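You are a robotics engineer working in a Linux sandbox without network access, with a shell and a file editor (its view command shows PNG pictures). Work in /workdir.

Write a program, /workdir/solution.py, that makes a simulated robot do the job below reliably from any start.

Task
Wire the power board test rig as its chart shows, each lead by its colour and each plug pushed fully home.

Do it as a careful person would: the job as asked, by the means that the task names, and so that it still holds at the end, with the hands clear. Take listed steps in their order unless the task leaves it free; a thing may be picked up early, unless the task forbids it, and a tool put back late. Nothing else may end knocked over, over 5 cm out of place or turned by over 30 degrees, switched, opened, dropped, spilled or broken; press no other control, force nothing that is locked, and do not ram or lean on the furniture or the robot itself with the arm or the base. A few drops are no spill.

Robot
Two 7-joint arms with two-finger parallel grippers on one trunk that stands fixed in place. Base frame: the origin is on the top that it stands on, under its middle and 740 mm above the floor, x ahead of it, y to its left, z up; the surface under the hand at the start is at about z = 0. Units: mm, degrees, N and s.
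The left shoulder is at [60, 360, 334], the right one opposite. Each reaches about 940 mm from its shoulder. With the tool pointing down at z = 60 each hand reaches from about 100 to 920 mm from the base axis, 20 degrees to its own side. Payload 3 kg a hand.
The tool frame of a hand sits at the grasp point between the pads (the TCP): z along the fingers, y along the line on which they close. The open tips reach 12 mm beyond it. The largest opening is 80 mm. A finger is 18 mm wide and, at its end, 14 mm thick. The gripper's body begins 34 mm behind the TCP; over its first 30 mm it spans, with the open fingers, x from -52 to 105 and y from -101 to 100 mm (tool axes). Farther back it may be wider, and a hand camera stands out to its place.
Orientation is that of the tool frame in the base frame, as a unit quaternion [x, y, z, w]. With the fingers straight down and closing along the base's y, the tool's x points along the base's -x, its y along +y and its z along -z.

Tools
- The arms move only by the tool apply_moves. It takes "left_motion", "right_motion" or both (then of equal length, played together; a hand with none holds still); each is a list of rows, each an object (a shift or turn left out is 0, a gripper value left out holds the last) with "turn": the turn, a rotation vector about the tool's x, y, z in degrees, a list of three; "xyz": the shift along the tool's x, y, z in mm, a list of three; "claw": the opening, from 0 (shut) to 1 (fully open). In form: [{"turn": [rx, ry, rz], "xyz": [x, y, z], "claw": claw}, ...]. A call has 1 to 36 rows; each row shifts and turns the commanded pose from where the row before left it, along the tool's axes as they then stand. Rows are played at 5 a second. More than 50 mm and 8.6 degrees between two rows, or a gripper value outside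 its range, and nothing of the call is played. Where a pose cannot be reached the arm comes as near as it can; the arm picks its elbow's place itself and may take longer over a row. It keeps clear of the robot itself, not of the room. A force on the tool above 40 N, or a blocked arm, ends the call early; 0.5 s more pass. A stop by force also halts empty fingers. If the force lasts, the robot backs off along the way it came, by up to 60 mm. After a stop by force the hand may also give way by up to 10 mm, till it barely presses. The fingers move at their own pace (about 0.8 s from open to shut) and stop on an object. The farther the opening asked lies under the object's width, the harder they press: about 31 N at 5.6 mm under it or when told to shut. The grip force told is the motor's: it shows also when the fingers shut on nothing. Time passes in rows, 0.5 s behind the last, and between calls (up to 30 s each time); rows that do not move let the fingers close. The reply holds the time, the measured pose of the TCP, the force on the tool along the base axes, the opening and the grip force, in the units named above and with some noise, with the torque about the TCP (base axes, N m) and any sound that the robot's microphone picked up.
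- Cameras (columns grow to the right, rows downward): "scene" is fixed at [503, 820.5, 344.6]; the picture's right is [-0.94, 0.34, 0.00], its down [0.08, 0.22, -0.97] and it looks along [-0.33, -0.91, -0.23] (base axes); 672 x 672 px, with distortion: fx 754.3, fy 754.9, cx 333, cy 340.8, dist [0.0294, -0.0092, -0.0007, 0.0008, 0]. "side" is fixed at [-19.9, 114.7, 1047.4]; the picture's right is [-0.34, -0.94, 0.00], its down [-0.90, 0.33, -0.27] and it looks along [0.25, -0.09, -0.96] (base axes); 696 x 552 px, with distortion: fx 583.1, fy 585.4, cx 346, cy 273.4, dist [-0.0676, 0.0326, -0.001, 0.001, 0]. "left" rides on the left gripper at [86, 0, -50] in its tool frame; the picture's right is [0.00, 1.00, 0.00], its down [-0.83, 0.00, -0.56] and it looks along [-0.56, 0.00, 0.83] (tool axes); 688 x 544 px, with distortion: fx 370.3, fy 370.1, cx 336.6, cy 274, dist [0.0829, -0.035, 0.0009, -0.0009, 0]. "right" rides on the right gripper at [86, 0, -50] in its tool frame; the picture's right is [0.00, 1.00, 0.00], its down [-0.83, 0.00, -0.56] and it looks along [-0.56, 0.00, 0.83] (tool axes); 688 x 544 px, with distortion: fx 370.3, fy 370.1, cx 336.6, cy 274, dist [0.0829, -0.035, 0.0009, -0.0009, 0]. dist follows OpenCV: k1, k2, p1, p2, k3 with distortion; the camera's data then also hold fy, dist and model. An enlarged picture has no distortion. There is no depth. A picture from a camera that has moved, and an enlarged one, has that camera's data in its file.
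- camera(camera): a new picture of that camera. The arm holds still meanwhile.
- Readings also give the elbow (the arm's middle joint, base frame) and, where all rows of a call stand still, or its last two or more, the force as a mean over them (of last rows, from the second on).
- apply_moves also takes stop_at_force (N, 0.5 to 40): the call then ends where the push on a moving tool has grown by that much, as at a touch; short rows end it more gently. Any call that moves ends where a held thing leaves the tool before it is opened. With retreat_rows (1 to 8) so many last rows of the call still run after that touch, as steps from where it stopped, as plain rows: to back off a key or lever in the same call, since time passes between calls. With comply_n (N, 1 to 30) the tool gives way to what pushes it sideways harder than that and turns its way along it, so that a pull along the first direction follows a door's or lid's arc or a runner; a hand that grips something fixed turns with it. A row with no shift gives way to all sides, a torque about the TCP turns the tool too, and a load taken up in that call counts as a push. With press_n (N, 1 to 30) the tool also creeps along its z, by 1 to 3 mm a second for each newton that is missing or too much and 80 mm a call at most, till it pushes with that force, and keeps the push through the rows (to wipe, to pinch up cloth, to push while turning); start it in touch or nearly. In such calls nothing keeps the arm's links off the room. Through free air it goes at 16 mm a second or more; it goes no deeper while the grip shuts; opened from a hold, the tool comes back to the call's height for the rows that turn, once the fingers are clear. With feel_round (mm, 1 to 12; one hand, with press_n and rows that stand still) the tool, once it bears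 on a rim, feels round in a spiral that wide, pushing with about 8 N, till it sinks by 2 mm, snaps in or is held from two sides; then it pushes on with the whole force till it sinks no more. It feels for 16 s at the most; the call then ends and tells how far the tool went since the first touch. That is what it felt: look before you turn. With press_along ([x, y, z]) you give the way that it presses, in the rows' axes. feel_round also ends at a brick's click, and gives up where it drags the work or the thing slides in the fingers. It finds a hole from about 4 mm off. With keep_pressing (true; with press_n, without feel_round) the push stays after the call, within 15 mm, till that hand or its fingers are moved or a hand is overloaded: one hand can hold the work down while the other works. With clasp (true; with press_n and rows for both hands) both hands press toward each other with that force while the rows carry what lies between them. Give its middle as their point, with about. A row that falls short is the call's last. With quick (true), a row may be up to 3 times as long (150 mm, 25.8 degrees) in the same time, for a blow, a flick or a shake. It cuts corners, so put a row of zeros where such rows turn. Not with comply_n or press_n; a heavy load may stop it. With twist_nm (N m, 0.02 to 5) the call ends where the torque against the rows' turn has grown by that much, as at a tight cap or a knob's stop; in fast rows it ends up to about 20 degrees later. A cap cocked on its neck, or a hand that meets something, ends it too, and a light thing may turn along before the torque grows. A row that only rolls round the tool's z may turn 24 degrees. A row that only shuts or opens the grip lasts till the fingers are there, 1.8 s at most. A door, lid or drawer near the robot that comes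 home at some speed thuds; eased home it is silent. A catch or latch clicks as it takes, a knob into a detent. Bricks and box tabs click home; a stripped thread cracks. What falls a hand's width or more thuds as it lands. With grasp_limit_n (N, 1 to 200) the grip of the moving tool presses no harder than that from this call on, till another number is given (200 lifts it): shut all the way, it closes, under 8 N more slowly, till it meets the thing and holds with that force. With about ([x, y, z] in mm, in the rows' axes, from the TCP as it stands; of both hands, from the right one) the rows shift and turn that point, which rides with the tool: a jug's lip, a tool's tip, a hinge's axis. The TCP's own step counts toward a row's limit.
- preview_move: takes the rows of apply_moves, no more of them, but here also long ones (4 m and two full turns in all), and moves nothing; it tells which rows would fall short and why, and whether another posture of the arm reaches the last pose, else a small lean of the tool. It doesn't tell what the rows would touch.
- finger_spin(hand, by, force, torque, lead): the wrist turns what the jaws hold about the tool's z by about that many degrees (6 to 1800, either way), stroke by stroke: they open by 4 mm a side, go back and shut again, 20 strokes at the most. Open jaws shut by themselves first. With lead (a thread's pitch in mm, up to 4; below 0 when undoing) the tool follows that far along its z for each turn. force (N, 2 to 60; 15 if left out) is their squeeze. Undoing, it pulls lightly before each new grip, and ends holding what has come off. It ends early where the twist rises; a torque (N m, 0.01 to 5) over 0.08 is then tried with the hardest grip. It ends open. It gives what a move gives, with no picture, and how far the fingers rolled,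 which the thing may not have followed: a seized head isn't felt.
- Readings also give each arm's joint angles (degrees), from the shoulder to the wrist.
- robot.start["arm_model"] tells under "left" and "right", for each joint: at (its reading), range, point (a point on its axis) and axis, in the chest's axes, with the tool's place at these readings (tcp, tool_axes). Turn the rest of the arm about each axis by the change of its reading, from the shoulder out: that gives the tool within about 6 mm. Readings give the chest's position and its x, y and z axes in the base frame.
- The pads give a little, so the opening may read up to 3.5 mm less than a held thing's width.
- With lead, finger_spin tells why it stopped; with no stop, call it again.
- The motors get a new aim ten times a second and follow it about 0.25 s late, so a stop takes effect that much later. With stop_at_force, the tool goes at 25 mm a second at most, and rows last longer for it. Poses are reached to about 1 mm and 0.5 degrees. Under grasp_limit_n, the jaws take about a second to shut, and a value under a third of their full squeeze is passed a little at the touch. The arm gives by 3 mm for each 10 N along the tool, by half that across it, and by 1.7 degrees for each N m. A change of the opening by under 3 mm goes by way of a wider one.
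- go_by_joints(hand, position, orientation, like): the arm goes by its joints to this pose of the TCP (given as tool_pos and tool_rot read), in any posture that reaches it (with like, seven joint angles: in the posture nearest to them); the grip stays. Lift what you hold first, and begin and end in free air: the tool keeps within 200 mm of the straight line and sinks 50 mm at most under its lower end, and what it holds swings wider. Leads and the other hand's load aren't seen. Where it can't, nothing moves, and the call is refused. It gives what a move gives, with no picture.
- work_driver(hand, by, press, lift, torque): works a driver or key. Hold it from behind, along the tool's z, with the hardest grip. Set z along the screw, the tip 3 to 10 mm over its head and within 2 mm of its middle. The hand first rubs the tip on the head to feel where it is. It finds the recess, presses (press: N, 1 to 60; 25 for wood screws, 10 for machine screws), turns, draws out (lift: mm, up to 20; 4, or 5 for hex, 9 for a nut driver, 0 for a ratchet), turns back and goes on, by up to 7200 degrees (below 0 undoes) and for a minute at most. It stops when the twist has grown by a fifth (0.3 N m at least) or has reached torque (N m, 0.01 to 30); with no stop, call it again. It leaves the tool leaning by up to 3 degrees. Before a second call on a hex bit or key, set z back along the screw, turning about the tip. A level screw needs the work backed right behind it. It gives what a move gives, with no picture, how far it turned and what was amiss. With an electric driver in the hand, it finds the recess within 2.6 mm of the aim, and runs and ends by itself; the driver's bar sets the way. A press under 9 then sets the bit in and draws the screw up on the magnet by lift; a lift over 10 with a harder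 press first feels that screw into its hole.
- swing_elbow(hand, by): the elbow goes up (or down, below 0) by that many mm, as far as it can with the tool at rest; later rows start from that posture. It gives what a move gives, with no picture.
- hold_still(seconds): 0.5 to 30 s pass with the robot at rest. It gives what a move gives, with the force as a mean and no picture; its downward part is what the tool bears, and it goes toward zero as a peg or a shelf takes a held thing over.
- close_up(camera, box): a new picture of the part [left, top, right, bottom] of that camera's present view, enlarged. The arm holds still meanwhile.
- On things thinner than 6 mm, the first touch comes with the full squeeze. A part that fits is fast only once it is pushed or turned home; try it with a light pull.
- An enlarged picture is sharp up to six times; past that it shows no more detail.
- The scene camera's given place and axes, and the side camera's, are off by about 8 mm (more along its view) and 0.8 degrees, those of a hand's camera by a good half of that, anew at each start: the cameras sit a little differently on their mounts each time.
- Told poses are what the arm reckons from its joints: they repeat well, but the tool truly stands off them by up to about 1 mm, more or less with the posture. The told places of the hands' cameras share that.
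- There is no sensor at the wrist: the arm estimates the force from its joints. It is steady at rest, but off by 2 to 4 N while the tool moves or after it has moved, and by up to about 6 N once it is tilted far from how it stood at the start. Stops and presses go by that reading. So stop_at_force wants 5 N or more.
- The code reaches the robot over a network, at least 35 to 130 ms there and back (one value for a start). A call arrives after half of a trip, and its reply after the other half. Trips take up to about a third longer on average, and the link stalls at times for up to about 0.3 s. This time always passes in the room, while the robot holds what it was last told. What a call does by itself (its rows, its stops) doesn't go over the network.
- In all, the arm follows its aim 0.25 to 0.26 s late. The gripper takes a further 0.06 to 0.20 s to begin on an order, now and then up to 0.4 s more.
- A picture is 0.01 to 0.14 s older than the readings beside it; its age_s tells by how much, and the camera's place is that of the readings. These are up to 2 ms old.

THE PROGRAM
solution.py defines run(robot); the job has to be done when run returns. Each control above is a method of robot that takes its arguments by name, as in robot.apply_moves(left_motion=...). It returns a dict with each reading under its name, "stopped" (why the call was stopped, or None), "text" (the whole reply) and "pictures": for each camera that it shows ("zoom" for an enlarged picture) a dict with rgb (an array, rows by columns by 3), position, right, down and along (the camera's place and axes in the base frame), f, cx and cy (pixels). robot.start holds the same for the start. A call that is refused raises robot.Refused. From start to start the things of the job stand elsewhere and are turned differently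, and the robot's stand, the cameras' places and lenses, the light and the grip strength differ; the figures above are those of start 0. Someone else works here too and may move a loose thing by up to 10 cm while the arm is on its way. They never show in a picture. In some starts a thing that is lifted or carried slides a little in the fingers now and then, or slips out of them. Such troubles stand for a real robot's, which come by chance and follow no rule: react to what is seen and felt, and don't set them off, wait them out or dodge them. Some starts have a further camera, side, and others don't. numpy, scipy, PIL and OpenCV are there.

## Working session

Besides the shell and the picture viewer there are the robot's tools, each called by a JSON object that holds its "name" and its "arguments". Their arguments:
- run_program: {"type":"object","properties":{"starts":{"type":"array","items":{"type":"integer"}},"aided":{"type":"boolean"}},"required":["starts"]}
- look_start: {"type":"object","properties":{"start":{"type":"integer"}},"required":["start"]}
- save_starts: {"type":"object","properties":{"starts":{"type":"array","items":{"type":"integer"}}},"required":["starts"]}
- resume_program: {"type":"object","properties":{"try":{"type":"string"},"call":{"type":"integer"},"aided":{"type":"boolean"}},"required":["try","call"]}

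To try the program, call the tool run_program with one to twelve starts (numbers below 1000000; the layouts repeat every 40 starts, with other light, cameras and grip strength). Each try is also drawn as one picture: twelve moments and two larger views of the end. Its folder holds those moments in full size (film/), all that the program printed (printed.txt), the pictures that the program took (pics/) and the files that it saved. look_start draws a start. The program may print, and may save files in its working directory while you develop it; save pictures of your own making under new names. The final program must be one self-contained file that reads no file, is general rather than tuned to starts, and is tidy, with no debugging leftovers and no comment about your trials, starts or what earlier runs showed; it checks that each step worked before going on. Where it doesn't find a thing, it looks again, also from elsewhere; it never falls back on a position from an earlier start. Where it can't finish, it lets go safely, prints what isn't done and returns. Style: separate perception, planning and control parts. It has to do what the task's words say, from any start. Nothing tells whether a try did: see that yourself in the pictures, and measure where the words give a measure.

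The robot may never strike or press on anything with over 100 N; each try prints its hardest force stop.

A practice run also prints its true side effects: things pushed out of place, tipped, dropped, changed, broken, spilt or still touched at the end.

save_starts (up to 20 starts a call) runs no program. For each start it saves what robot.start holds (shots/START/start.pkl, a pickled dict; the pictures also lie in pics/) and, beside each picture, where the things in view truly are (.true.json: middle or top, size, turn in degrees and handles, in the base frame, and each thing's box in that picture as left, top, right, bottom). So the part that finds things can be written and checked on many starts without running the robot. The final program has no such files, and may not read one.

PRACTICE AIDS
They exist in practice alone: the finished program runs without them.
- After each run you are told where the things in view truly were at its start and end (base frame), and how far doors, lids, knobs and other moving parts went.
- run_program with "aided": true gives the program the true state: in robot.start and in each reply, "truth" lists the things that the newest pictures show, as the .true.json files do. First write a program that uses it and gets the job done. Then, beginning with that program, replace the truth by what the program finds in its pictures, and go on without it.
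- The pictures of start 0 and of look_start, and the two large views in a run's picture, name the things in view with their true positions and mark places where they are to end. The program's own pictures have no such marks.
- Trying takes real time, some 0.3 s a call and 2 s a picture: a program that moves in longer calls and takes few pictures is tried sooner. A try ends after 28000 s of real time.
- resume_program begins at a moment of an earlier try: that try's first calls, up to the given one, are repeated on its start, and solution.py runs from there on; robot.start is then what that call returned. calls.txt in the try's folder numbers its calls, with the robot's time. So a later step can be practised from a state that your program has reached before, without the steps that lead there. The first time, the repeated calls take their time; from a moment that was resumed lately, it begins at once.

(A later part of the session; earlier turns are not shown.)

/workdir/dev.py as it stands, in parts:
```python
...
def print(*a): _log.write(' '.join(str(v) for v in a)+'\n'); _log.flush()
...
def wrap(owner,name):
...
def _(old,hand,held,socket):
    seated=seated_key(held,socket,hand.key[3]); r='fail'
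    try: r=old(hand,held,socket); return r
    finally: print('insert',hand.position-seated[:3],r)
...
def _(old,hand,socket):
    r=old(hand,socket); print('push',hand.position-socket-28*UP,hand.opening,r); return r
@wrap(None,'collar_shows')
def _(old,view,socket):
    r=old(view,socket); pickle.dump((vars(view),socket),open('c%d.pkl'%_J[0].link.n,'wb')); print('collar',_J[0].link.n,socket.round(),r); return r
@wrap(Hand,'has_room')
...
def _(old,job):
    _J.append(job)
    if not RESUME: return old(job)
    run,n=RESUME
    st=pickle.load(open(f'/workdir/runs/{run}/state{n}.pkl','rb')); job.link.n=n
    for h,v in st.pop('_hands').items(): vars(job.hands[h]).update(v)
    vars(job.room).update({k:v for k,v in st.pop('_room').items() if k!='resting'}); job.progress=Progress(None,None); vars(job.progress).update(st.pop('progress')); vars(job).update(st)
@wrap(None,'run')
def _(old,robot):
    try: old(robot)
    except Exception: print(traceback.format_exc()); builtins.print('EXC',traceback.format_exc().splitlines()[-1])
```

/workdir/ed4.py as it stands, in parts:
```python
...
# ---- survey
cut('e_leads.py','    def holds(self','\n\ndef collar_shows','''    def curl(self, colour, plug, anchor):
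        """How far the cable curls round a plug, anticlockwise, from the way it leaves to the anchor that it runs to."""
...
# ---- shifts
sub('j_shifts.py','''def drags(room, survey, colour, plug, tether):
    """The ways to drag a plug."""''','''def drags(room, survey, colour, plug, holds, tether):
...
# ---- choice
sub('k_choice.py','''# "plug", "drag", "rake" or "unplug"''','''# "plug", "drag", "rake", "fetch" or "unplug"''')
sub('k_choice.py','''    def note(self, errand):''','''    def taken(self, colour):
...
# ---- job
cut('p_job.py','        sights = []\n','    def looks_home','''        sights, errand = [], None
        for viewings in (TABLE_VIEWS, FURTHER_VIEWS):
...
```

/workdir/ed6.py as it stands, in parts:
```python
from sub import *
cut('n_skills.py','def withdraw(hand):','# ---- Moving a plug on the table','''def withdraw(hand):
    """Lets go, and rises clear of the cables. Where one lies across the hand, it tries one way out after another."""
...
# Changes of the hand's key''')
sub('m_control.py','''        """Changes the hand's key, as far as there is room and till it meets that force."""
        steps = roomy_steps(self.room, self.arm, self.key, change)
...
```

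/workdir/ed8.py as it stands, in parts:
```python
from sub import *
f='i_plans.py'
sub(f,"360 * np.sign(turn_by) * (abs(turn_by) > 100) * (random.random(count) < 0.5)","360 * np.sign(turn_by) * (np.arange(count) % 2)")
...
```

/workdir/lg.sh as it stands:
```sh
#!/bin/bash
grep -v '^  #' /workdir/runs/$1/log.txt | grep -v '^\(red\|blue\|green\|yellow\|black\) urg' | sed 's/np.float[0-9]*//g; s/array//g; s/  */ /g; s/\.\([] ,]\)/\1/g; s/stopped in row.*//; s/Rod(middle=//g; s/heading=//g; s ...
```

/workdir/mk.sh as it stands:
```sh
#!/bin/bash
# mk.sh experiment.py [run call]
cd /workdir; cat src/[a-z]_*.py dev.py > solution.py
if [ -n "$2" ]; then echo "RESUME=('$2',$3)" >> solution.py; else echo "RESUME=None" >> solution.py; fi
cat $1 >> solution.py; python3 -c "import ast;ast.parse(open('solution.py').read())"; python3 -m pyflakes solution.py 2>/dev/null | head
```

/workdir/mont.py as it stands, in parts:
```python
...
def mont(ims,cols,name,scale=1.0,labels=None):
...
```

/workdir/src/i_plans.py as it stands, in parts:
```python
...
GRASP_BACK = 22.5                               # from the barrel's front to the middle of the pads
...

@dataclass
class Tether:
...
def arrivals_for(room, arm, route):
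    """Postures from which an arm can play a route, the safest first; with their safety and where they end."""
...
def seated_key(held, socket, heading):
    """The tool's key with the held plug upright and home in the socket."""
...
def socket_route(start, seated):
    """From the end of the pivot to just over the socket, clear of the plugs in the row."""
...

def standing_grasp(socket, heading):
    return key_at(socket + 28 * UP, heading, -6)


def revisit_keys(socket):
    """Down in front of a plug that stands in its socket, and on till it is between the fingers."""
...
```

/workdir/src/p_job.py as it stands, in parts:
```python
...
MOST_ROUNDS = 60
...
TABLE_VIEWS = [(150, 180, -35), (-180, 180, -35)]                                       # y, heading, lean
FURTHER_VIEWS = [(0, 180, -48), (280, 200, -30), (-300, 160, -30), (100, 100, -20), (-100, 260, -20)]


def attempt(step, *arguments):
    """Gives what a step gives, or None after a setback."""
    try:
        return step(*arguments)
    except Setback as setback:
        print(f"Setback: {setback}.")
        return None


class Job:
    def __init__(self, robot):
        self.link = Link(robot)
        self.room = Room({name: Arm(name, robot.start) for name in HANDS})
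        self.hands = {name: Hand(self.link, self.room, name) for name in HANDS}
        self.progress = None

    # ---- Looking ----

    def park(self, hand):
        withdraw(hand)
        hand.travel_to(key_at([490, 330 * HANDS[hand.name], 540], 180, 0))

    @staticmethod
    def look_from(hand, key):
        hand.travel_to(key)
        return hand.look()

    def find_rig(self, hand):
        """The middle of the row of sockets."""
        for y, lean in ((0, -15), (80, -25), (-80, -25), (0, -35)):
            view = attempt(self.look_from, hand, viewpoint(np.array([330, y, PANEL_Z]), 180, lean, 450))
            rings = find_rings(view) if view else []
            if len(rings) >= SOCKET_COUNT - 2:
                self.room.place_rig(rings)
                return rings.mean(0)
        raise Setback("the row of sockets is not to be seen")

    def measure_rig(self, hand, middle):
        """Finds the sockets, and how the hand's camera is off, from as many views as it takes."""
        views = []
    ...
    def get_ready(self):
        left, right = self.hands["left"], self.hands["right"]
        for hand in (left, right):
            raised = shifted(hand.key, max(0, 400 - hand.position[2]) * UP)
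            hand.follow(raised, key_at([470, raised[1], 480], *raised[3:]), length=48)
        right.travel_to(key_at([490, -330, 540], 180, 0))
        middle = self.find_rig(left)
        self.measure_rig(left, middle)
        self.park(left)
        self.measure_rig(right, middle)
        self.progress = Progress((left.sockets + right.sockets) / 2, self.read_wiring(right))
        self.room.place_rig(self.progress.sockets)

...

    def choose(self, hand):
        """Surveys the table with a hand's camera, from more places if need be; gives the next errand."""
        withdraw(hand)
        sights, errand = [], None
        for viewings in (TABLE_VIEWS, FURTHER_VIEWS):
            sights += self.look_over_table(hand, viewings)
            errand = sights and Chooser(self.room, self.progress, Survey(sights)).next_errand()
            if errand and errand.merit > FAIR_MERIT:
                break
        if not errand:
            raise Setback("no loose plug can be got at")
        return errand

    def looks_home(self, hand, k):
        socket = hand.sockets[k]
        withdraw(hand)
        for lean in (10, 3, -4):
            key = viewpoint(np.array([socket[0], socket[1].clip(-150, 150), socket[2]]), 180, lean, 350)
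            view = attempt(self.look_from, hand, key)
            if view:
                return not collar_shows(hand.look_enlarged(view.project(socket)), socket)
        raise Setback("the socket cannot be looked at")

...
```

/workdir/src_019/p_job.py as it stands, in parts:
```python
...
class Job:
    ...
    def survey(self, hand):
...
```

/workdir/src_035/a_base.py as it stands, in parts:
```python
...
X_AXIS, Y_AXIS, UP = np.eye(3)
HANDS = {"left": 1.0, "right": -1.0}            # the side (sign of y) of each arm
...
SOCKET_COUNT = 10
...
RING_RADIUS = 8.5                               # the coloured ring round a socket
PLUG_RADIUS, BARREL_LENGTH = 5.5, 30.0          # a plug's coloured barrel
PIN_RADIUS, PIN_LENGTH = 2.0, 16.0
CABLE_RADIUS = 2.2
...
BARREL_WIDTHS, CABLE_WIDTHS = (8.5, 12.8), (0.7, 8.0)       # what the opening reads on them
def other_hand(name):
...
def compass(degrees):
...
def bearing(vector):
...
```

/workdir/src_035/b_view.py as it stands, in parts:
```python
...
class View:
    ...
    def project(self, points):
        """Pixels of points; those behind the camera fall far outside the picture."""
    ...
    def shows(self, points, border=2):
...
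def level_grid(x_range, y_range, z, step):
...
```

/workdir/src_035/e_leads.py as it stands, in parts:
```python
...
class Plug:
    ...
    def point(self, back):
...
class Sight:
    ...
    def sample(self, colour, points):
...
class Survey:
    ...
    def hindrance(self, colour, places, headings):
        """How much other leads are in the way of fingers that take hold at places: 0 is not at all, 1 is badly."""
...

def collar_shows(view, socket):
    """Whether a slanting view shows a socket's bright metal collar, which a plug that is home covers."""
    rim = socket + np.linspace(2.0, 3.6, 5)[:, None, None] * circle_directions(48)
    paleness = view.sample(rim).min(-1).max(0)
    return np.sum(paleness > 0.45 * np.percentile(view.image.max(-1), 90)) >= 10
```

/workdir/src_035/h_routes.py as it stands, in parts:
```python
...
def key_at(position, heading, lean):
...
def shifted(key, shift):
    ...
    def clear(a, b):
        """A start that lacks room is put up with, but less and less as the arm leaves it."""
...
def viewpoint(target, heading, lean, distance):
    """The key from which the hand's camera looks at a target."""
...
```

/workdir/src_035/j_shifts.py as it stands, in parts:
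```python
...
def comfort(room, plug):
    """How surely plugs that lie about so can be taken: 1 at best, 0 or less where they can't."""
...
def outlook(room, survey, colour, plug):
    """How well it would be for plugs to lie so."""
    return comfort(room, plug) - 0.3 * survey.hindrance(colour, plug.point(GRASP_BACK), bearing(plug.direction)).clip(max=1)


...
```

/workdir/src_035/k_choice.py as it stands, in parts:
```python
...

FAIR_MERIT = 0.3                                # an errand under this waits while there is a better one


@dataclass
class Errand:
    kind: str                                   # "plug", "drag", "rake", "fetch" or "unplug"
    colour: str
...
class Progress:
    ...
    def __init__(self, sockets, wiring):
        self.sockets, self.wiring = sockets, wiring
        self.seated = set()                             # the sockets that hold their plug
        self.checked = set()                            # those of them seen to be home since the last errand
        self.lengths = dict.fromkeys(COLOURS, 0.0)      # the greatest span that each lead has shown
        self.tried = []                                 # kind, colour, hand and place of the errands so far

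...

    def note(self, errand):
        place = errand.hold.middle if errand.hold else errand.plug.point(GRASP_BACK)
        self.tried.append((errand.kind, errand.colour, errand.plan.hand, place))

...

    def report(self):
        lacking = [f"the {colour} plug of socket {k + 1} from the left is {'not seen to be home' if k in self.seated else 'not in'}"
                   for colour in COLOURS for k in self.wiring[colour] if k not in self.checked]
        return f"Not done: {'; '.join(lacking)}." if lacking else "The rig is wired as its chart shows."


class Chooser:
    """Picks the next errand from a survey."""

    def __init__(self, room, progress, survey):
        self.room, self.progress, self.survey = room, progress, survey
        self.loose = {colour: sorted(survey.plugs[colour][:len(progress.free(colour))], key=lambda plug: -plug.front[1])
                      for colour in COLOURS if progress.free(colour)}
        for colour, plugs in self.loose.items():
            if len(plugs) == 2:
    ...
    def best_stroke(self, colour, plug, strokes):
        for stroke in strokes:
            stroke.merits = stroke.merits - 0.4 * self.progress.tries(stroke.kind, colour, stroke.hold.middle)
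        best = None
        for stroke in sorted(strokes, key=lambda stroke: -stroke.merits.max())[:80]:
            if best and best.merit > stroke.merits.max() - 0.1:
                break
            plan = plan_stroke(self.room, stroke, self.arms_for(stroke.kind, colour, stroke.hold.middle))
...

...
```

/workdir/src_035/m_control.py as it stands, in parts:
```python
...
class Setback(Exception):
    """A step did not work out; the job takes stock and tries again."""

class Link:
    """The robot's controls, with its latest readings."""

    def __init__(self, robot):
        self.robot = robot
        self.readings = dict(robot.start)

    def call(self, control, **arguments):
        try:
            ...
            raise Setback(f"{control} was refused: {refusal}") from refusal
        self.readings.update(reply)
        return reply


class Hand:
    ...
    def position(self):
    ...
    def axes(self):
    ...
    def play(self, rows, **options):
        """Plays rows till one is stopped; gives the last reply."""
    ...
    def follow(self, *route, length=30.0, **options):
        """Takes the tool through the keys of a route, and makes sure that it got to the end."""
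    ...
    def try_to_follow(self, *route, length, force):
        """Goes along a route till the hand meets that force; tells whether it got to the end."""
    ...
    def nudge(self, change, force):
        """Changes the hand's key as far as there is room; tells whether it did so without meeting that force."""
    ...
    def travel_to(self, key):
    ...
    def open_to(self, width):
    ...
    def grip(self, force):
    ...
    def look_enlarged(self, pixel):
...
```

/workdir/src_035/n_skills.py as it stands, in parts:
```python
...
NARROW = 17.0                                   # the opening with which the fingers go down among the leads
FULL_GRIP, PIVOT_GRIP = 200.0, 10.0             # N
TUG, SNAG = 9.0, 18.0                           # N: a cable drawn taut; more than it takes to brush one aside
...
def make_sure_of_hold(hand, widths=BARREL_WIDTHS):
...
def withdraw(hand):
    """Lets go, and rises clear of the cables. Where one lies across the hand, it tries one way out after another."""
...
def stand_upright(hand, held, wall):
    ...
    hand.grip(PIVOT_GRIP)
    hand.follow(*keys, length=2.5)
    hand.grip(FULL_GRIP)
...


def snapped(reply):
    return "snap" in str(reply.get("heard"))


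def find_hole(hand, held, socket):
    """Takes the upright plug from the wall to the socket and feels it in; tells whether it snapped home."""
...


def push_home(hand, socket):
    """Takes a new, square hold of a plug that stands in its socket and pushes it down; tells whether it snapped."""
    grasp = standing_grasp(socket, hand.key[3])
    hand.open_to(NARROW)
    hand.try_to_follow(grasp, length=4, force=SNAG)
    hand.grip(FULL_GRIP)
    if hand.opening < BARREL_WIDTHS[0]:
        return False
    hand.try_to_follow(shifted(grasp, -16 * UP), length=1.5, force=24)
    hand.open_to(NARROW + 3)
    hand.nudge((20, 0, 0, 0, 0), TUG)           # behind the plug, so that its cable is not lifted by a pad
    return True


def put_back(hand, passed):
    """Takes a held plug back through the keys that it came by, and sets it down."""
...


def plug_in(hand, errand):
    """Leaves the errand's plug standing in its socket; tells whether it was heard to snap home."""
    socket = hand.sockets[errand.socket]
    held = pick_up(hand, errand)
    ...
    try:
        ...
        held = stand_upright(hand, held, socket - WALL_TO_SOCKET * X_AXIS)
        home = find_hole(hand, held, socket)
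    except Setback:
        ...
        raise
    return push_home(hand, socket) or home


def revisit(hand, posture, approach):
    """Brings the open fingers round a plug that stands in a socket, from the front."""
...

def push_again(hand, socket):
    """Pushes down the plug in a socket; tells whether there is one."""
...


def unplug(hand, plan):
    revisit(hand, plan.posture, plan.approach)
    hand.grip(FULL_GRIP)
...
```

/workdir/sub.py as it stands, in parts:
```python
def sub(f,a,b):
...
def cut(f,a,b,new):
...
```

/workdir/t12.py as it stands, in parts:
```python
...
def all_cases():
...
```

```bash
cd /workdir && cat > ed9.py <<'E'
from sub import *
cut('e_leads.py','def collar_shows(',None,'''# ---- A plug in its socket ------------------------------------------------------------

def plug_gap(view, socket):
    """How far a plug stands proud of its socket in an enlarged, slanting view, or None if there is no plug.

    Also gives how clear the view of the socket's ring is, from 0 to 1.
    """
    image = np.log(cv2.GaussianBlur(view.image, (0, 0), 1.0) + 12)

    def edge(points, across):
        steps = view.sample(points + across, image) - view.sample(points - across, image)
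        return np.tanh(2 * np.linalg.norm(steps, axis=-1)).mean(-1)

    def arcs(first, last):
        """Directions from the socket's axis, by their angle to either side of the camera."""
        return compass(bearing(view.position - socket) + np.outer(np.linspace(first, last, 15), (1, -1)).ravel())

    ring, foot, flanks, shoulders = arcs(4, 120), arcs(2, 65), arcs(90, 90), arcs(105, 140)
    middles = socket + level_grid((-5, 5.1), (-5, 5.1), 0, 0.2).reshape(-1, 1, 3)
    clearness = edge(middles + RING_RADIUS * ring, 0.35 * ring)
    middle, radius = middles[None, clearness.argmax()], PLUG_RADIUS - 0.2
    if edge(middle + np.linspace(12, 26, len(flanks))[:, None] * UP + radius * flanks, flanks)[0] < 0.55:
        return None, clearness.max()
    gaps = np.arange(-0.6, PIN_LENGTH, 0.2)
    fronts = middle + gaps[:, None, None] * UP
    fits = (edge(fronts + radius * foot, 0.5 * UP) - gaps / 100
            + 0.7 * edge(fronts + (BARREL_LENGTH - 1.6) * UP + radius * shoulders, 0.5 * UP))
    return gaps[fits.argmax()], clearness.max()
''')

f='i_plans.py'
sub(f,'''def standing_grasp(''','''def detour_route(start, seated):
    """The same when a cable lies across the hand's back: out from under it, and down to the socket from above."""
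    raised, high = socket_route(start, seated)[0], shifted(seated, 60 * UP)
    ducked = shifted(start, -50 * X_AXIS)
    return [raised, shifted(start, -6 * X_AXIS), ducked, shifted(ducked, (high[2] - ducked[2]) * UP), high]


def standing_grasp(''')
sub('j_shifts.py','''    return comfort(room, plug) - 0.3 * survey.hindrance(colour, plug.point(GRASP_BACK), bearing(plug.direction)).clip(max=1)
''','''    hindrance = survey.hindrance(colour, plug.point(GRASP_BACK), bearing(plug.direction))
    return comfort(room, plug) - 0.3 * hindrance.clip(max=1) + (150 - np.abs(plug.front[..., 1])) / 2500
''')

f='k_choice.py'
cut(f,'FAIR_MERIT =','@dataclass','''FAIR_MERIT = 0.3                                # an errand under this waits while there is a better one
HOME_GAP = 1.1                                  # a plug that stands no prouder than this is home
MOST_PUSHES = 6                                 # for one plug


''')
sub(f,'''        self.checked = set()                            # those of them seen to be home since the last errand
''','''        self.gaps = {}                                  # how proud those plugs stand that are not in doubt
        self.pushes = Counter()                         # how often each socket's plug has been pushed again
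        self.shifts = Counter()                         # how often each lead has been shifted to no avail so far
''')
sub(f,'''    def note(self, errand):
''','''    def set_seated(self, k, seated):
        self.seated = self.seated | {k} if seated else self.seated - {k}
        for colour in COLOURS:
            if k in self.wiring[colour]:
                self.shifts[colour] = 0

    def in_doubt(self):
        return sorted(self.seated - set(self.gaps))

    def to_push(self):
        return [k for k, gap in self.gaps.items() if gap > HOME_GAP and self.pushes[k] < MOST_PUSHES]

    def note(self, errand):
        self.shifts[errand.colour] += errand.hold is not None
''')
cut(f,'    def report(self):','class Chooser','''    def report(self):
        lacking = [f"the {colour} plug of socket {k + 1} from the left is "
                   + ("not seen to be home" if k in self.seated else "not in")
                   for colour in COLOURS for k in self.wiring[colour] if self.gaps.get(k, np.inf) > HOME_GAP]
        return f"Not done: {'; '.join(lacking)}." if lacking else "The rig is wired as its chart shows."


''')
sub(f,'''        for stroke in strokes:
            stroke.merits = stroke.merits - 0.4 * self.progress.tries(stroke.kind, colour, stroke.hold.middle)
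''','''        futility = 0.08 * max(0, self.progress.shifts[colour] - 4)
        for stroke in strokes:
            tries = self.progress.tries(stroke.kind, colour, stroke.hold.middle)
            stroke.merits = stroke.merits - 0.4 * tries - futility
''')

f='m_control.py'
sub(f,'''        self.readings = dict(robot.start)
''','''        self.readings = dict(robot.start)
        self.heard_pop = False                  # the sound of a plug that leaves its socket
''')
sub(f,'''        self.readings.update(reply)
''','''        self.readings.update(reply)
        self.heard_pop |= "pop" in str(reply.get("heard"))
''')

f='n_skills.py'
sub(f,"hand.follow(*keys, length=2.5)","hand.follow(*keys, length=2.5, stop_at_force=SNAG)")
cut(f,'def snapped(reply)','def push_home(','''def feel_into_hole(hand):
    """Feels for the hole under the held plug and pushes it in; tells whether it was heard to snap home."""
    reply = hand.play([{}] * 3, press_n=20, feel_round=6, press_along=(hand.axes.T @ -UP).tolist())
    return "snap" in str(reply.get("heard"))


def find_hole(hand, held, socket):
    """Takes the upright plug from the wall to the socket, and leaves it in the hole."""
    start = hand.key
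    seated = seated_key(held, socket, start[3])
    poised = shifted(seated, (PIN_LENGTH + 3) * UP)
    if not hand.try_to_follow(*socket_route(start, seated), poised, length=6, force=13):
        hand.follow(*detour_route(start, seated), poised, length=6, stop_at_force=SNAG)
    make_sure_of_hold(hand)
    if not feel_into_hole(hand) and not -11 < hand.position[2] - seated[2] < PIN_LENGTH - 5:
        raise Setback("the pin did not find the hole")


''')
cut(f,'def push_home(','def put_back(','''def push_home(hand, socket):
    """Takes a new, square hold of a plug that stands in its socket, and pushes it down."""
    grasp = standing_grasp(socket, hand.key[3])
    hand.open_to(NARROW)
    hand.try_to_follow(grasp, length=4, force=SNAG)
    hand.grip(FULL_GRIP)
    make_sure_of_hold(hand, (BARREL_WIDTHS[0], NARROW))
    hand.try_to_follow(shifted(grasp, -16 * UP), length=1.5, force=24)
    hand.open_to(NARROW + 3)
    hand.nudge((20, 0, 0, 0, 0), TUG)           # behind the plug, so that its cable is not lifted by a pad


''')
sub(f,'''def plug_in(hand, errand):
    """Leaves the errand's plug standing in its socket; tells whether it was heard to snap home."""
''','''def plug_in(hand, errand):
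    """Leaves the errand's plug standing in its socket, and tells so."""
''')
sub(f,"home = find_hole(hand, held, socket)","find_hole(hand, held, socket)")
sub(f,"    return push_home(hand, socket) or home\n","    attempt(push_home, hand, socket)\n    return True\n")
cut(f,'def push_again(','def unplug(','''def sweep_socket(hand, gap):
    """Draws out a plug that stands proud by gap, sweeps aside with its pin what lies under it, and puts it back."""
    hand.grip(FULL_GRIP)
    make_sure_of_hold(hand)
    drawn = shifted(hand.key, (PIN_LENGTH - gap + 1.5) * UP)
    hand.follow(drawn, length=4)
    hand.try_to_follow(*shifted(drawn, 11 * compass(np.arange(0, 421, 30))), length=4, force=SNAG)
    hand.try_to_follow(drawn, length=4, force=SNAG)
    feel_into_hole(hand)


def push_again(hand, socket, pinched_gap):
    """Pushes home a plug that stands proud. With pinched_gap, a cable is taken to keep it that far out."""
    approach = revisit_keys(socket)
    arrivals = arrivals_for(hand.room, hand.arm, approach)[0]
    if not len(arrivals):
        raise Setback(f"the {hand.name} hand cannot get at that socket")
    revisit(hand, arrivals[0], approach)
    if pinched_gap:
        sweep_socket(hand, pinched_gap)
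    push_home(hand, socket)


''')

f='p_job.py'
cut(f,'def attempt(','class Job','')
sub('m_control.py','class Link:','''def attempt(step, *arguments):
    """Gives what a step gives, or None after a setback."""
    try:
        return step(*arguments)
    except Setback as setback:
        print(f"Setback: {setback}.")
        return None


class Link:''')
sub(f,"(-100, 260, -20)]\n","(-100, 260, -20)]\nSOCKET_VIEWS = [(0, 10), (70, 3), (-70, 3), (0, -4)]                                    # change of y, lean\n")
cut(f,'    def park(self, hand):','    @staticmethod\n    def look_from','''    @staticmethod
    def park(hand):
        key = key_at([490, 330 * HANDS[hand.name], 540], 180, 0)
        if np.linalg.norm(hand.position - key[:3]) > 5:
            hand.travel_to(key)

    def make_room_for(self, hand):
        self.park(self.hands[other_hand(hand.name)])

''')
sub(f,'''        for hand in (left, right):
''','''        for hand in (left, right):
            hand.open_to(NARROW + 3)
''')
sub(f,"        right.travel_to(key_at([490, -330, 540], 180, 0))\n","        self.park(right)\n")
sub(f,'''    def choose(self, hand):
        """Surveys the table with a hand's camera, from more places if need be; gives the next errand."""
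        withdraw(hand)
''','''    def choose(self):
        """Surveys the table, from more places if need be; gives the next errand."""
        hand = min(self.hands.values(), key=lambda hand: hand.position[2])
        self.make_room_for(hand)
''')
cut(f,'    def looks_home(',None,'''    def hand_for(self, k):
        """The hand that gets at a socket more freely, which is that of the far side."""
        return self.hands["right" if self.progress.sockets[k][1] > 0 else "left"]

    def inspect(self, k):
        """Notes how proud the plug in a socket stands, or that there is none."""
        hand, findings = self.hand_for(k), []
        socket = hand.sockets[k]
        self.make_room_for(hand)
        for aside, lean in SOCKET_VIEWS:
            target = np.array([socket[0], socket[1].clip(-150, 150) + aside, socket[2]])
            view = attempt(self.look_from, hand, viewpoint(target, 180, lean, 350))
            if view:
                findings.append(plug_gap(hand.look_enlarged(view.project(socket)), socket))
                if findings[-1][1] > 0.85:
                    break
        if not findings:
            raise Setback("the socket cannot be looked at")
        gap = max(findings, key=lambda finding: finding[1])[0]
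        if gap is None:
            self.set_seated(k, False)
        else:
            self.progress.gaps[k] = gap

    # ---- Doing ----

    def set_seated(self, k, seated):
        self.progress.set_seated(k, seated)
        self.room.plugged = self.progress.sockets[list(self.progress.seated)]

    def use(self, hand, skill, *arguments):
        """Lets a hand do something among the leads, and takes it clear of them whatever came of that."""
        self.make_room_for(hand)
        outcome = attempt(skill, hand, *arguments)
        attempt(withdraw, hand)
        return outcome

    def carry_out(self, errand):
        skill = {"plug": plug_in, "unplug": unplug, "rake": rake, "drag": drag, "fetch": drag}[errand.kind]
        self.progress.note(errand)
        if self.use(self.hands[errand.plan.hand], skill, errand):
            self.set_seated(errand.socket, True)

    def push(self, k):
        """Pushes a proud plug again. Where pushing has not helped, a cable must lie under it."""
        hand, gap = self.hand_for(k), self.progress.gaps.pop(k)
        self.progress.pushes[k] += 1
        pinched = self.progress.pushes[k] % 2 == 0 and gap > CABLE_RADIUS - 0.5
        self.use(hand, push_again, hand.sockets[k], gap if pinched else None)

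    def check_plugs(self):
        """Looks at the plugs that are in doubt, and pushes those that stand proud, till none does.

        All are in doubt once one was heard to come out; and at the end, since work on one may have tugged another.
        """
        while True:
            if self.link.heard_pop or len(self.progress.seated) == SOCKET_COUNT:
                self.progress.gaps.clear()
            self.link.heard_pop = False
            for k in self.progress.in_doubt():
                attempt(self.inspect, k)
            if not self.progress.to_push():
                return
            for k in self.progress.to_push():
                attempt(self.push, k)

    def next_round(self):
        """Does the next errand and checks on the plugs; tells whether there was an errand to do."""
        errand = len(self.progress.seated) < SOCKET_COUNT and attempt(self.choose)
        if errand:
            attempt(self.carry_out, errand)
        if not errand or errand.kind in ("fetch", "unplug"):
            self.progress.gaps.clear()
        self.check_plugs()
        return bool(errand)

    def work(self):
        idle_rounds = 0
        for _ in range(MOST_ROUNDS):
            idle_rounds = 0 if self.next_round() else idle_rounds + 1
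            if len(self.progress.gaps) == SOCKET_COUNT or idle_rounds == 3:
                return

    def finish(self):
        for hand in sorted(self.hands.values(), key=lambda hand: hand.position[2]):
            attempt(self.park, hand)
        print(self.progress.report() if self.progress else "Not done: no lead is plugged in.")


def run(robot):
    job = Job(robot)
    for _ in range(2):
        attempt(job.get_ready)
        if job.progress:
            job.work()
            break
    job.finish()
''')
sub('n_skills.py','''def unplug(hand, plan):
''','''def unplug(hand, errand):
    plan = errand.plan
''')
s=open('dev.py').read()
s=s.replace("""    r=old(hand,socket); print('push',hand.position-socket-28*UP,hand.opening,r); return r""","""    old(hand,socket); print('push',hand.position-socket-28*UP)""")
s=s.replace("@wrap(None,'collar_shows')","@wrap(None,'plug_gap')").replace("print('collar',_J[0].link.n,socket.round(),r)","print('gap',_J[0].link.n,socket[1].round(),r[0] if r[0] is None else '%.1f'%r[0],'%.2f'%r[1],[t['centre'][2] for t in _J[0].link.readings.get('truth',[]) if 'banana' in t['name'] and np.linalg.norm(t['centre'][:2]-socket[:2])<7])")
s=s.replace("r='fail'\n    try: r=old(hand,held,socket); return r","r='fail'\n    try: old(hand,held,socket); r='ok'")
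open('dev.py','w').write(s)
E
python3 ed9.py && ./mk.sh e2.py && cat > t13.py <<'E'
from t12 import *
R={}
for d,n,v,s,z,c in all_cases():
    g,q=plug_gap(v,s); R.setdefault(z,[]).append(None if g is None else round(g,1))
    if q<0.85: print(d,n,z,c,g,q)
for z in R: print(z,sorted(Counter(R[z]).items(),key=lambda x:x[0] or 0))
E
python3 t13.py | sed 's/np.float64//g'; grep CHECKPOINT runs/024_start10/log.txt | head -14 | tr '\n' ';'; grep CHECKPOINT runs/024_start1/log.txt | sed -n 14,18p
```

```text
023_start0 647 49.0 red 1.0 0.71700513
023_start0 690 49.0 green -0.19999999999999996 0.739052
023_start12 947 49.0 red -0.19999999999999996 0.78484493
024_start1 844 49.0 blue -0.6 0.8056147
024_start10 607 49.0 red -0.6 0.80425334
024_start10 649 None None None 0.7212957
024_start15 814 49.0 yellow 2.2 0.7607385
024_start15 851 49.0 blue -0.19999999999999996 0.7983845
024_start15 857 49.0 green 1.1102230246251565e-16 0.74270636
024_start15 1195 49.0 blue 1.1102230246251565e-16 0.7919742
024_start15 1207 49.0 blue 1.1102230246251565e-16 0.7898028
024_start15 1213 49.0 green 0.20000000000000007 0.74913496
024_start2 639 49.0 red 1.1102230246251565e-16 0.7863473
024_start20 485 None None None 0.7432302
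024_start20 498 49.0 yellow -0.6 0.63715744
024_start20 564 None None None 0.70062995
024_start27 556 49.0 blue -0.39999999999999997 0.81740993
024_start27 568 49.0 blue -0.39999999999999997 0.79724157
None [(None, 13)]
50.0 [((-0.6), 4), ((-0.4), 2), ((-0.2), 1), ((0.0), 2), ((0.2), 1), ((0.4), 4), ((0.6), 4), ((0.8), 2)]
49.0 [((-0.6), 16), ((-0.4), 18), ((-0.2), 31), ((0.0), 30), ((0.2), 12), ((1.0), 1), ((2.2), 1)]
51.0 [((1.2), 1), ((2.2), 1)]
52.0 [((2.4), 2), ((2.6), 1), ((2.8), 1), ((3.8), 1)]
CHECKPOINT 25 [] t 27.7 cpu 3;CHECKPOINT 59 [5] t 96.7 cpu 5;CHECKPOINT 93 [1, 5] t 164.3 cpu 7;CHECKPOINT 121 [1, 5] t 222.2 cpu 10;CHECKPOINT 142 [1, 5] t 263.6 cpu 12;CHECKPOINT 164 [1, 5] t 310.0 cpu 14;CHECKPOINT 189 [1, 5] t 364.6 cpu 15;CHECKPOINT 218 [1, 5] t 429.9 cpu 18;CHECKPOINT 254 [1, 5, 7] t 505.8 cpu 20;CHECKPOINT 291 [1, 5, 7, 9] t 586.4 cpu 22;CHECKPOINT 332 [1, 4, 5, 7, 9] t 665.5 cpu 23;CHECKPOINT 365 [1, 3, 4, 5, 7, 9] t 736.4 cpu 25;CHECKPOINT 399 [0, 1, 3, 4, 5, 7, 9] t 807.3 cpu 27;CHECKPOINT 412 [0, 1, 3, 4, 5, 7, 9] t 827.5 cpu 28;CHECKPOINT 443 [0, 2, 3, 4, 6, 7, 8, 9] t 910.3 cpu 36
CHECKPOINT 479 [0, 2, 3, 4, 5, 6, 7, 8, 9] t 987.5 cpu 38
CHECKPOINT 514 [0, 2, 3, 4, 5, 6, 7, 8, 9] t 1058.9 cpu 41
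CHECKPOINT 536 [0, 2, 3, 4, 5, 6, 7, 8, 9] t 1101.9 cpu 42
CHECKPOINT 574 [0, 2, 3, 4, 5, 6, 7, 8, 9] t 1181.3 cpu 44
```

```bash
cd /workdir && python3 - <<'E'
s=open('dev.py').read()
s=s.replace("vars(job).update(st)\n","vars(job).update(st)\n    for h in job.hands.values():\n        if h.position[2]<235: withdraw(h)\n")
open('dev.py','w').write(s)
E
cat > e5.py <<'E'
Job.work=lambda job: job.check_plugs()
E
./mk.sh e5.py 024_start10 332
```

```text
(no output)
```

{"name": "resume_program", "arguments": {"try": "024_start10", "call": 332, "aided": true}}

```text
start 10: the program ran to its end; ended at 1054 s after 156 calls; force stops 2, the hardest at 40 N; side effects: none; picture: runs/036_start10/film.png
truly, at the start (base frame, mm): red test lead middle [176.0, -60.0, 4.0]; red banana plug middle [181.0, 89.0, 6.0], turned 5.0 degrees; red banana plug middle [157.0, -210.0, 6.0], turned -12.0 degrees; yellow test lead middle [235.0, -50.0, 2.0]; yellow banana plug middle [229.0, 102.0, 6.0], turned -2.0 degrees; yellow banana plug middle [242.0, -202.0, 6.0], turned -3.0 degrees; black test lead middle [299.0, -86.0, 2.0]; black banana plug middle [296.0, 120.0, 6.0], turned -2.0 degrees; black banana plug middle [301.0, -293.0, 6.0], turned -2.0 degrees; blue test lead middle [180.0, -161.0, 2.0]; blue banana plug middle [147.0, -12.0, 6.0], turned 11.0 degrees; blue banana plug middle [205.0, -310.0, 6.0], turned 5.0 degrees; green test lead middle [259.0, -183.0, 2.0]; green banana plug middle [265.0, -31.0, 6.0], turned -7.0 degrees; green banana plug middle [254.0, -335.0, 6.0], turned -7.0 degrees; wiring chart middle [587.0, -121.0, 133.0], turned -92.0 degrees
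truly, at the end (base frame, mm): red test lead middle [176.0, -60.0, 4.0]; red banana plug middle [182.0, 90.0, 6.0], turned 5.0 degrees; red banana plug middle [157.0, -210.0, 6.0], turned -12.0 degrees; yellow test lead middle [376.0, -79.0, 66.0]; yellow banana plug middle [280.0, -57.0, 7.0], turned -96.0 degrees; yellow banana plug middle [358.0, -105.0, 52.0], turned 0.0 degrees; black test lead middle [343.0, -47.0, 68.0]; black banana plug middle [358.0, 88.0, 49.0], turned -175.0 degrees; black banana plug middle [358.0, -143.0, 50.0], turned 6.0 degrees; blue test lead middle [180.0, -161.0, 2.0]; blue banana plug middle [147.0, -12.0, 6.0], turned 11.0 degrees; blue banana plug middle [205.0, -310.0, 6.0], turned 6.0 degrees; green test lead middle [329.0, -265.0, 119.0]; green banana plug middle [358.0, -334.0, 49.0], turned 135.0 degrees; green banana plug middle [358.0, -219.0, 49.0], turned 0.0 degrees
```

```bash
cd /workdir; ./lg.sh 036_start10; grep -n '' runs/036_start10/log.txt | sed -n '36,75p' | sed 's/q \[[^]]*\]//; s/  */ /g' | cut -c1-170
```

```text
gap 336 88.0 0.0 0.96 [49.0]
gap 340 -105.0 2.4 0.90 [52.0]
gap 343 -143.0 -0.6 1.00 [50.0]
gap 346 -219.0 -0.4 1.00 [49.0]
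gap 349 -334.0 0.2 0.96 [49.0]
push [18.9 -0.5 -1.7]
gap 368 -105.0 3.0 0.88 [52.0]
push [18.9 0.1 -2.1]
gap 392 -105.0 3.0 0.90 [53.0]
push [18.7 0.8 -3.6]
gap 411 -105.0 3.2 0.90 [53.0]
HEARD 416 pop
push [19.6 0 -2.2]
gap 436 88.0 -0.2 0.96 [49.0]
gap 440 -105.0 3.2 0.90 [53.0]
gap 443 -143.0 1.0 1.00 [50.0]
gap 446 -219.0 -0.4 1.00 [49.0]
gap 449 -334.0 0.0 0.96 [49.0]
push [20.2 0.3 -1.7]
gap 468 -105.0 3.4 0.91 [53.0]
push [19.6 0.4 -2.4]
gap 487 -105.0 2.6 0.89 [52.0]
Not done: the red plug of socket 1 from the left is not in; the red plug of socket 3 from the left is not in; the yellow plug of socket 4 from the left is not in; the yel
36: #362 apply l 8 {'stop_at_force': 9.0} [292.0, -104.8, 73.8] F [1.9, 1.2, -1.0] w 19.9 t 711.1
37: #363 apply l 4 {'stop_at_force': 9.0} [292.2, -104.0, 29.1] F [-0.4, 0.8, -1.1] w 19.9 t 713.4
38: #364 apply l 4 {'stop_at_force': 9.0} [247.0, -104.4, 30.1] F [0.2, 1.0, -0.9] w 19.9 t 715.8
39: #365 apply l 26 {'stop_at_force': 9.0} [247.9, -105.1, 340.9] F [-0.7, -0.5, -2.8] w 19.9 t 728.9
40: #366 go_by l 0 [206.4, -105.3, 257.6] F [0.9, 0.7, 0.9] w 19.9 t 730.1
41: #367 camera left
42: #368 close_up left
43:gap 368 -105.0 3.0 0.88 [52.0]
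44: #369 apply l 1 [206.4, -105.2, 257.7] F [1.4, 0.4, 0.6] w 19.9 t 731.1
45: #370 go_by l 0 [327.8, -105.0, 224.6] F [-0.4, -0.4, -1.5] w 19.9 t 732.5
46: #371 apply l 24 {'stop_at_force': 18.0} [357.4, -105.2, 70.7] F [-1.1, 0.3, -0.5] w 19.9 t 740.4
47: #372 apply l 2 {'grasp_limit_n': 200.0} [357.3, -105.1, 70.4] F [-0.7, -0.3, -0.5] w 10.8 t 741.6
48: #373 apply l 4 [357.3, -105.4, 85.2] F [-1.4, -0.3, -1.5] w 10.8 t 742.9
49: #374 apply l 31 {'stop_at_force': 18.0} [363.1, -96.5, 84.6] F [0.3, -1.9, -1.5] w 10.8 t 749.7
50: #375 apply l 3 {'stop_at_force': 18.0} [357.7, -104.3, 84.3] F [1.2, 1.7, -1.2] w 10.8 t 750.8
51: #376 apply l 3 {'press_n': 20, 'feel_round': 6} [356.1, -104.8, 69.2] F [-0.6, 1.5, 1.7] w 10.8 stopped in row 3 (left hand): it sank and bears again, or is held from
52: #377 apply l 1 [356.1, -104.8, 68.0] F [1.1, 0.4, -1.1] w 16.8 t 763.8
53: #378 apply l 1 {'stop_at_force': 18.0} [356.9, -104.6, 69.2] F [0.4, 0.0, -1.5] w 16.8 t 764.5
54: #379 apply l 2 {'grasp_limit_n': 200.0} [357.4, -105.2, 70.0] F [0.8, -1.4, -1.1] w 10.8 t 765.7
55: #380 apply l 12 {'stop_at_force': 24} [357.7, -105.5, 69.0] F [-1.7, 0.3, 4.6] w 10.8 snap stopped in row 10 (left hand): the force on the tool changed by as much as 
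56: #381 apply l 1 [357.8, -105.3, 69.0] F [-2.4, 0.6, -1.8] w 19.6 t 769.8
57: #382 apply l 2 {'stop_at_force': 9.0} [376.2, -104.9, 67.2] F [-5.6, -0.3, -1.7] w 19.6 t 771.2
58:push [18.9 0.1 -2.1]
59: #383 apply l 1 [376.5, -105.0, 67.4] F [-3.8, -0.2, -2.2] w 19.6 t 771.9
60: #384 apply l 23 {'stop_at_force': 9.0} [376.4, -104.5, 166.1] F [-0.8, -1.5, -3.5] w 19.6 stopped in row 10 (left hand): the force on the tool changed by as much as w
61: #385 apply l 8 {'stop_at_force': 9.0} [376.6, -105.4, 71.9] F [0.7, 0.9, 1.0] w 19.9 t 781.3
62: #386 apply l 8 {'stop_at_force': 9.0} [291.7, -105.2, 71.7] F [0.8, -1.2, -2.3] w 19.9 t 785.3
63: #387 apply l 4 {'stop_at_force': 9.0} [291.6, -105.6, 27.2] F [-0.2, 0.8, -0.3] w 19.9 t 787.7
64: #388 apply l 4 {'stop_at_force': 9.0} [246.7, -106.0, 27.0] F [0.3, 0.5, -0.2] w 19.9 t 790.0
65: #389 apply l 27 {'stop_at_force': 9.0} [247.0, -105.4, 339.7] F [-0.3, -0.3, -3.0] w 19.9 t 803.1
66: #390 go_by l 0 [206.7, -104.5, 257.7] F [1.4, -0.2, -2.0] w 19.9 t 804.4
67: #391 camera left
68: #392 close_up left
69:gap 392 -105.0 3.0 0.90 [53.0]
70: #393 apply l 1 [206.7, -104.6, 257.8] F [1.2, 0.2, -0.4] w 19.9 t 805.3
71: #394 go_by l 0 [327.1, -105.1, 224.9] F [-2.4, -0.5, -2.4] w 19.9 t 806.6
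72: #395 apply l 24 {'stop_at_force': 18.0} [357.5, -105.8, 70.2] F [-1.2, 1.5, -2.4] w 19.6 t 814.6
73: #396 apply l 1 [357.4, -105.9, 70.2] F [-0.9, 0.6, -1.7] w 16.8 t 815.9
74: #397 apply l 1 {'stop_at_force': 18.0} [357.0, -104.6, 69.2] F [-1.0, -0.5, -1.0] w 16.8 t 816.6
75: #398 apply l 2 {'grasp_limit_n': 200.0} [356.8, -104.6, 69.3] F [-0.1, 0.3, -1.6] w 10.8 t 817.8
```

```bash
cd /workdir && cat > cv.py <<'E'
"cv.py RUN n n ...: the plain picture and the close-up of some inspections"
from load import *
from mont import mont
d=sys.argv[1]; A=[];B=[]
for n in map(int,sys.argv[2:]):
    vs,s=pickle.load(open(f'runs/{d}/c{n}.pkl','rb')); A.append(cv2.resize(vs['image'].astype(np.uint8)[::-1,::-1],(430,340)))
    p=list(pickle.load(open(f'runs/{d}/p{n-1}.pkl','rb'))['pictures'].values())[0]['rgb'][::-1,::-1]; B.append(p[90:430,129:559].copy())
mont(B+A,len(A),'v/a.png',labels=sys.argv[2:]*2)
E
python3 cv.py 036_start10 340 392 440 487
```

```text
(no output)
```

View /workdir/v/a.png

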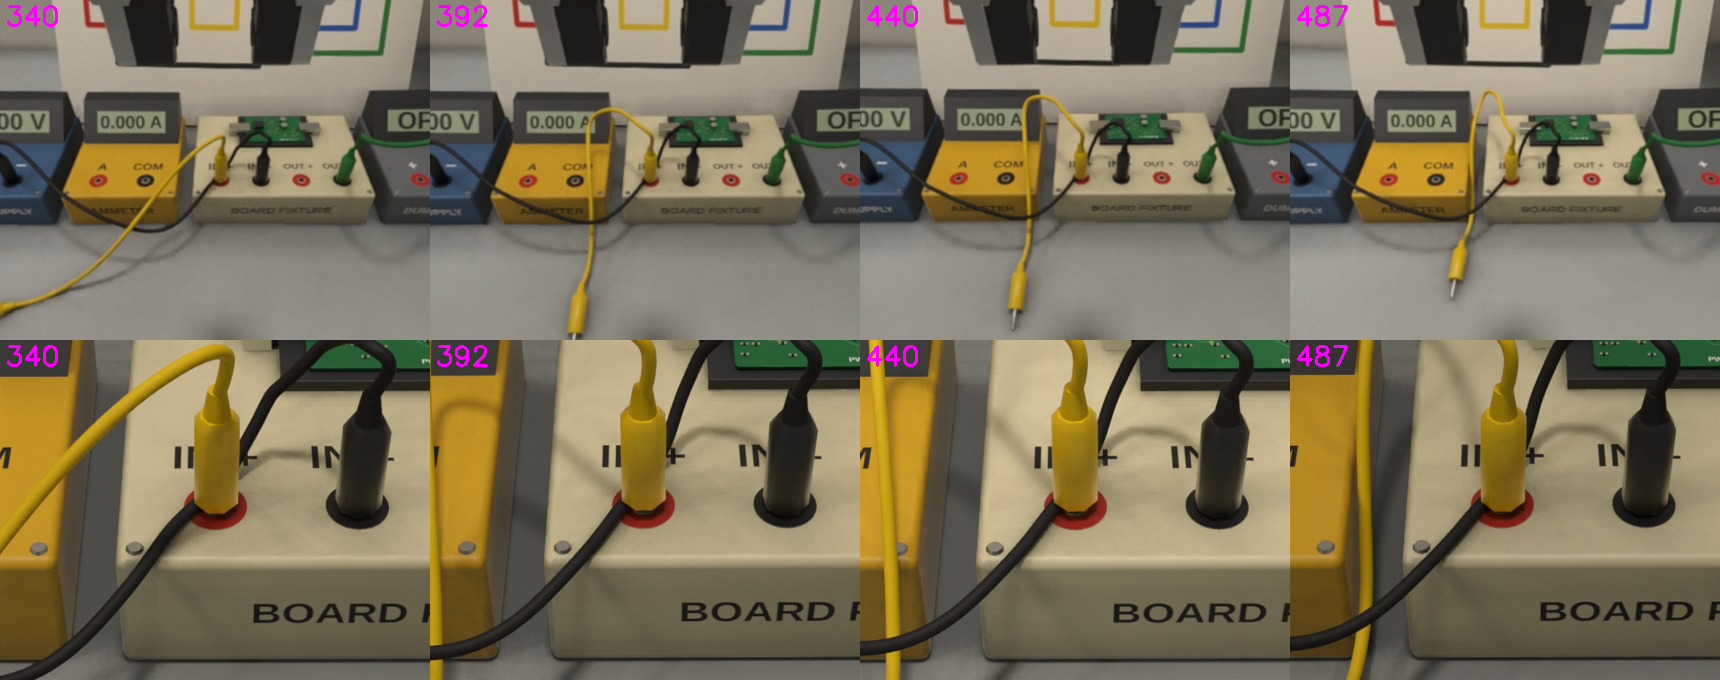

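```bash
cd /workdir && cat > ed10.py <<'E'
from sub import *
f='n_skills.py'
cut(f,'def sweep_socket(','def unplug(','''def sweep_socket(hand, gap, way):
    """Draws out a plug that stands proud by gap, sweeps one way with its pin what lay under it, and puts it back."""
    hand.grip(FULL_GRIP)
    make_sure_of_hold(hand)
    drawn = shifted(hand.key, (PIN_LENGTH - gap + 1.5) * UP)
    hand.follow(drawn, length=4)
    for shifts in ([25 * UP, 25 * UP - 15 * way, -15 * way], [15 * way], [0 * way]):
        hand.try_to_follow(*shifted(drawn, np.array(shifts)), length=4, force=TUG)
    feel_into_hole(hand)


def push_again(hand, socket, gap, pushes):
    """Pushes home a plug that stands proud by gap. Where earlier pushes have not helped, a cable must lie under it."""
    approach = revisit_keys(socket)
    arrivals = arrivals_for(hand.room, hand.arm, approach)[0]
    if not len(arrivals):
        raise Setback(f"the {hand.name} hand cannot get at that socket")
    revisit(hand, arrivals[0], approach)
    if pushes % 2 and gap > CABLE_RADIUS - 0.5:
        sweep_socket(hand, gap, compass(180.0 + 60 * (pushes - 1)))
    push_home(hand, socket)


''')
cut('p_job.py','    def push(self, k):','    def check_plugs','''    def push(self, k):
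        hand, pushes = self.hand_for(k), self.progress.pushes[k]
        self.progress.pushes[k] += 1
        self.use(hand, push_again, hand.sockets[k], self.progress.gaps.pop(k), pushes)

''')
E
python3 ed10.py; cat > e5.py <<'E'
MOST_PUSHES=4
def _w(job):
    job.progress.pushes[4]=1; job.progress.gaps={1:0,5:0,7:0,9:0}; job.check_plugs()
Job.work=_w
E
./mk.sh e5.py 024_start10 332
```

```text
(no output)
```

{"name": "resume_program", "arguments": {"try": "024_start10", "call": 332, "aided": true}}

```text
start 10: the program ran to its end; ended at 735 s after 29 calls; force stops 0; side effects: none; picture: runs/037_start10/film.png
truly, at the start (base frame, mm): red test lead middle [176.0, -60.0, 4.0]; red banana plug middle [181.0, 89.0, 6.0], turned 5.0 degrees; red banana plug middle [157.0, -210.0, 6.0], turned -12.0 degrees; yellow test lead middle [235.0, -50.0, 2.0]; yellow banana plug middle [229.0, 102.0, 6.0], turned -2.0 degrees; yellow banana plug middle [242.0, -202.0, 6.0], turned -3.0 degrees; black test lead middle [299.0, -86.0, 2.0]; black banana plug middle [296.0, 120.0, 6.0], turned -2.0 degrees; black banana plug middle [301.0, -293.0, 6.0], turned -2.0 degrees; blue test lead middle [180.0, -161.0, 2.0]; blue banana plug middle [147.0, -12.0, 6.0], turned 11.0 degrees; blue banana plug middle [205.0, -310.0, 6.0], turned 5.0 degrees; green test lead middle [259.0, -183.0, 2.0]; green banana plug middle [265.0, -31.0, 6.0], turned -7.0 degrees; green banana plug middle [254.0, -335.0, 6.0], turned -7.0 degrees; wiring chart middle [587.0, -121.0, 133.0], turned -92.0 degrees
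truly, at the end (base frame, mm): red test lead middle [176.0, -60.0, 4.0]; red banana plug middle [182.0, 90.0, 6.0], turned 5.0 degrees; red banana plug middle [157.0, -210.0, 6.0], turned -12.0 degrees; yellow test lead middle [348.0, -43.0, 62.0]; yellow banana plug middle [255.0, 36.0, 6.0], turned -126.0 degrees; yellow banana plug middle [358.0, -105.0, 49.0], turned -1.0 degrees; black test lead middle [336.0, -46.0, 60.0]; black banana plug middle [358.0, 88.0, 49.0], turned -174.0 degrees; black banana plug middle [358.0, -143.0, 50.0], turned 9.0 degrees; blue test lead middle [180.0, -161.0, 2.0]; blue banana plug middle [147.0, -12.0, 6.0], turned 11.0 degrees; blue banana plug middle [205.0, -310.0, 6.0], turned 6.0 degrees; green test lead middle [329.0, -265.0, 119.0]; green banana plug middle [358.0, -334.0, 49.0], turned 135.0 degrees; green banana plug middle [358.0, -219.0, 49.0], turned 0.0 degrees
```

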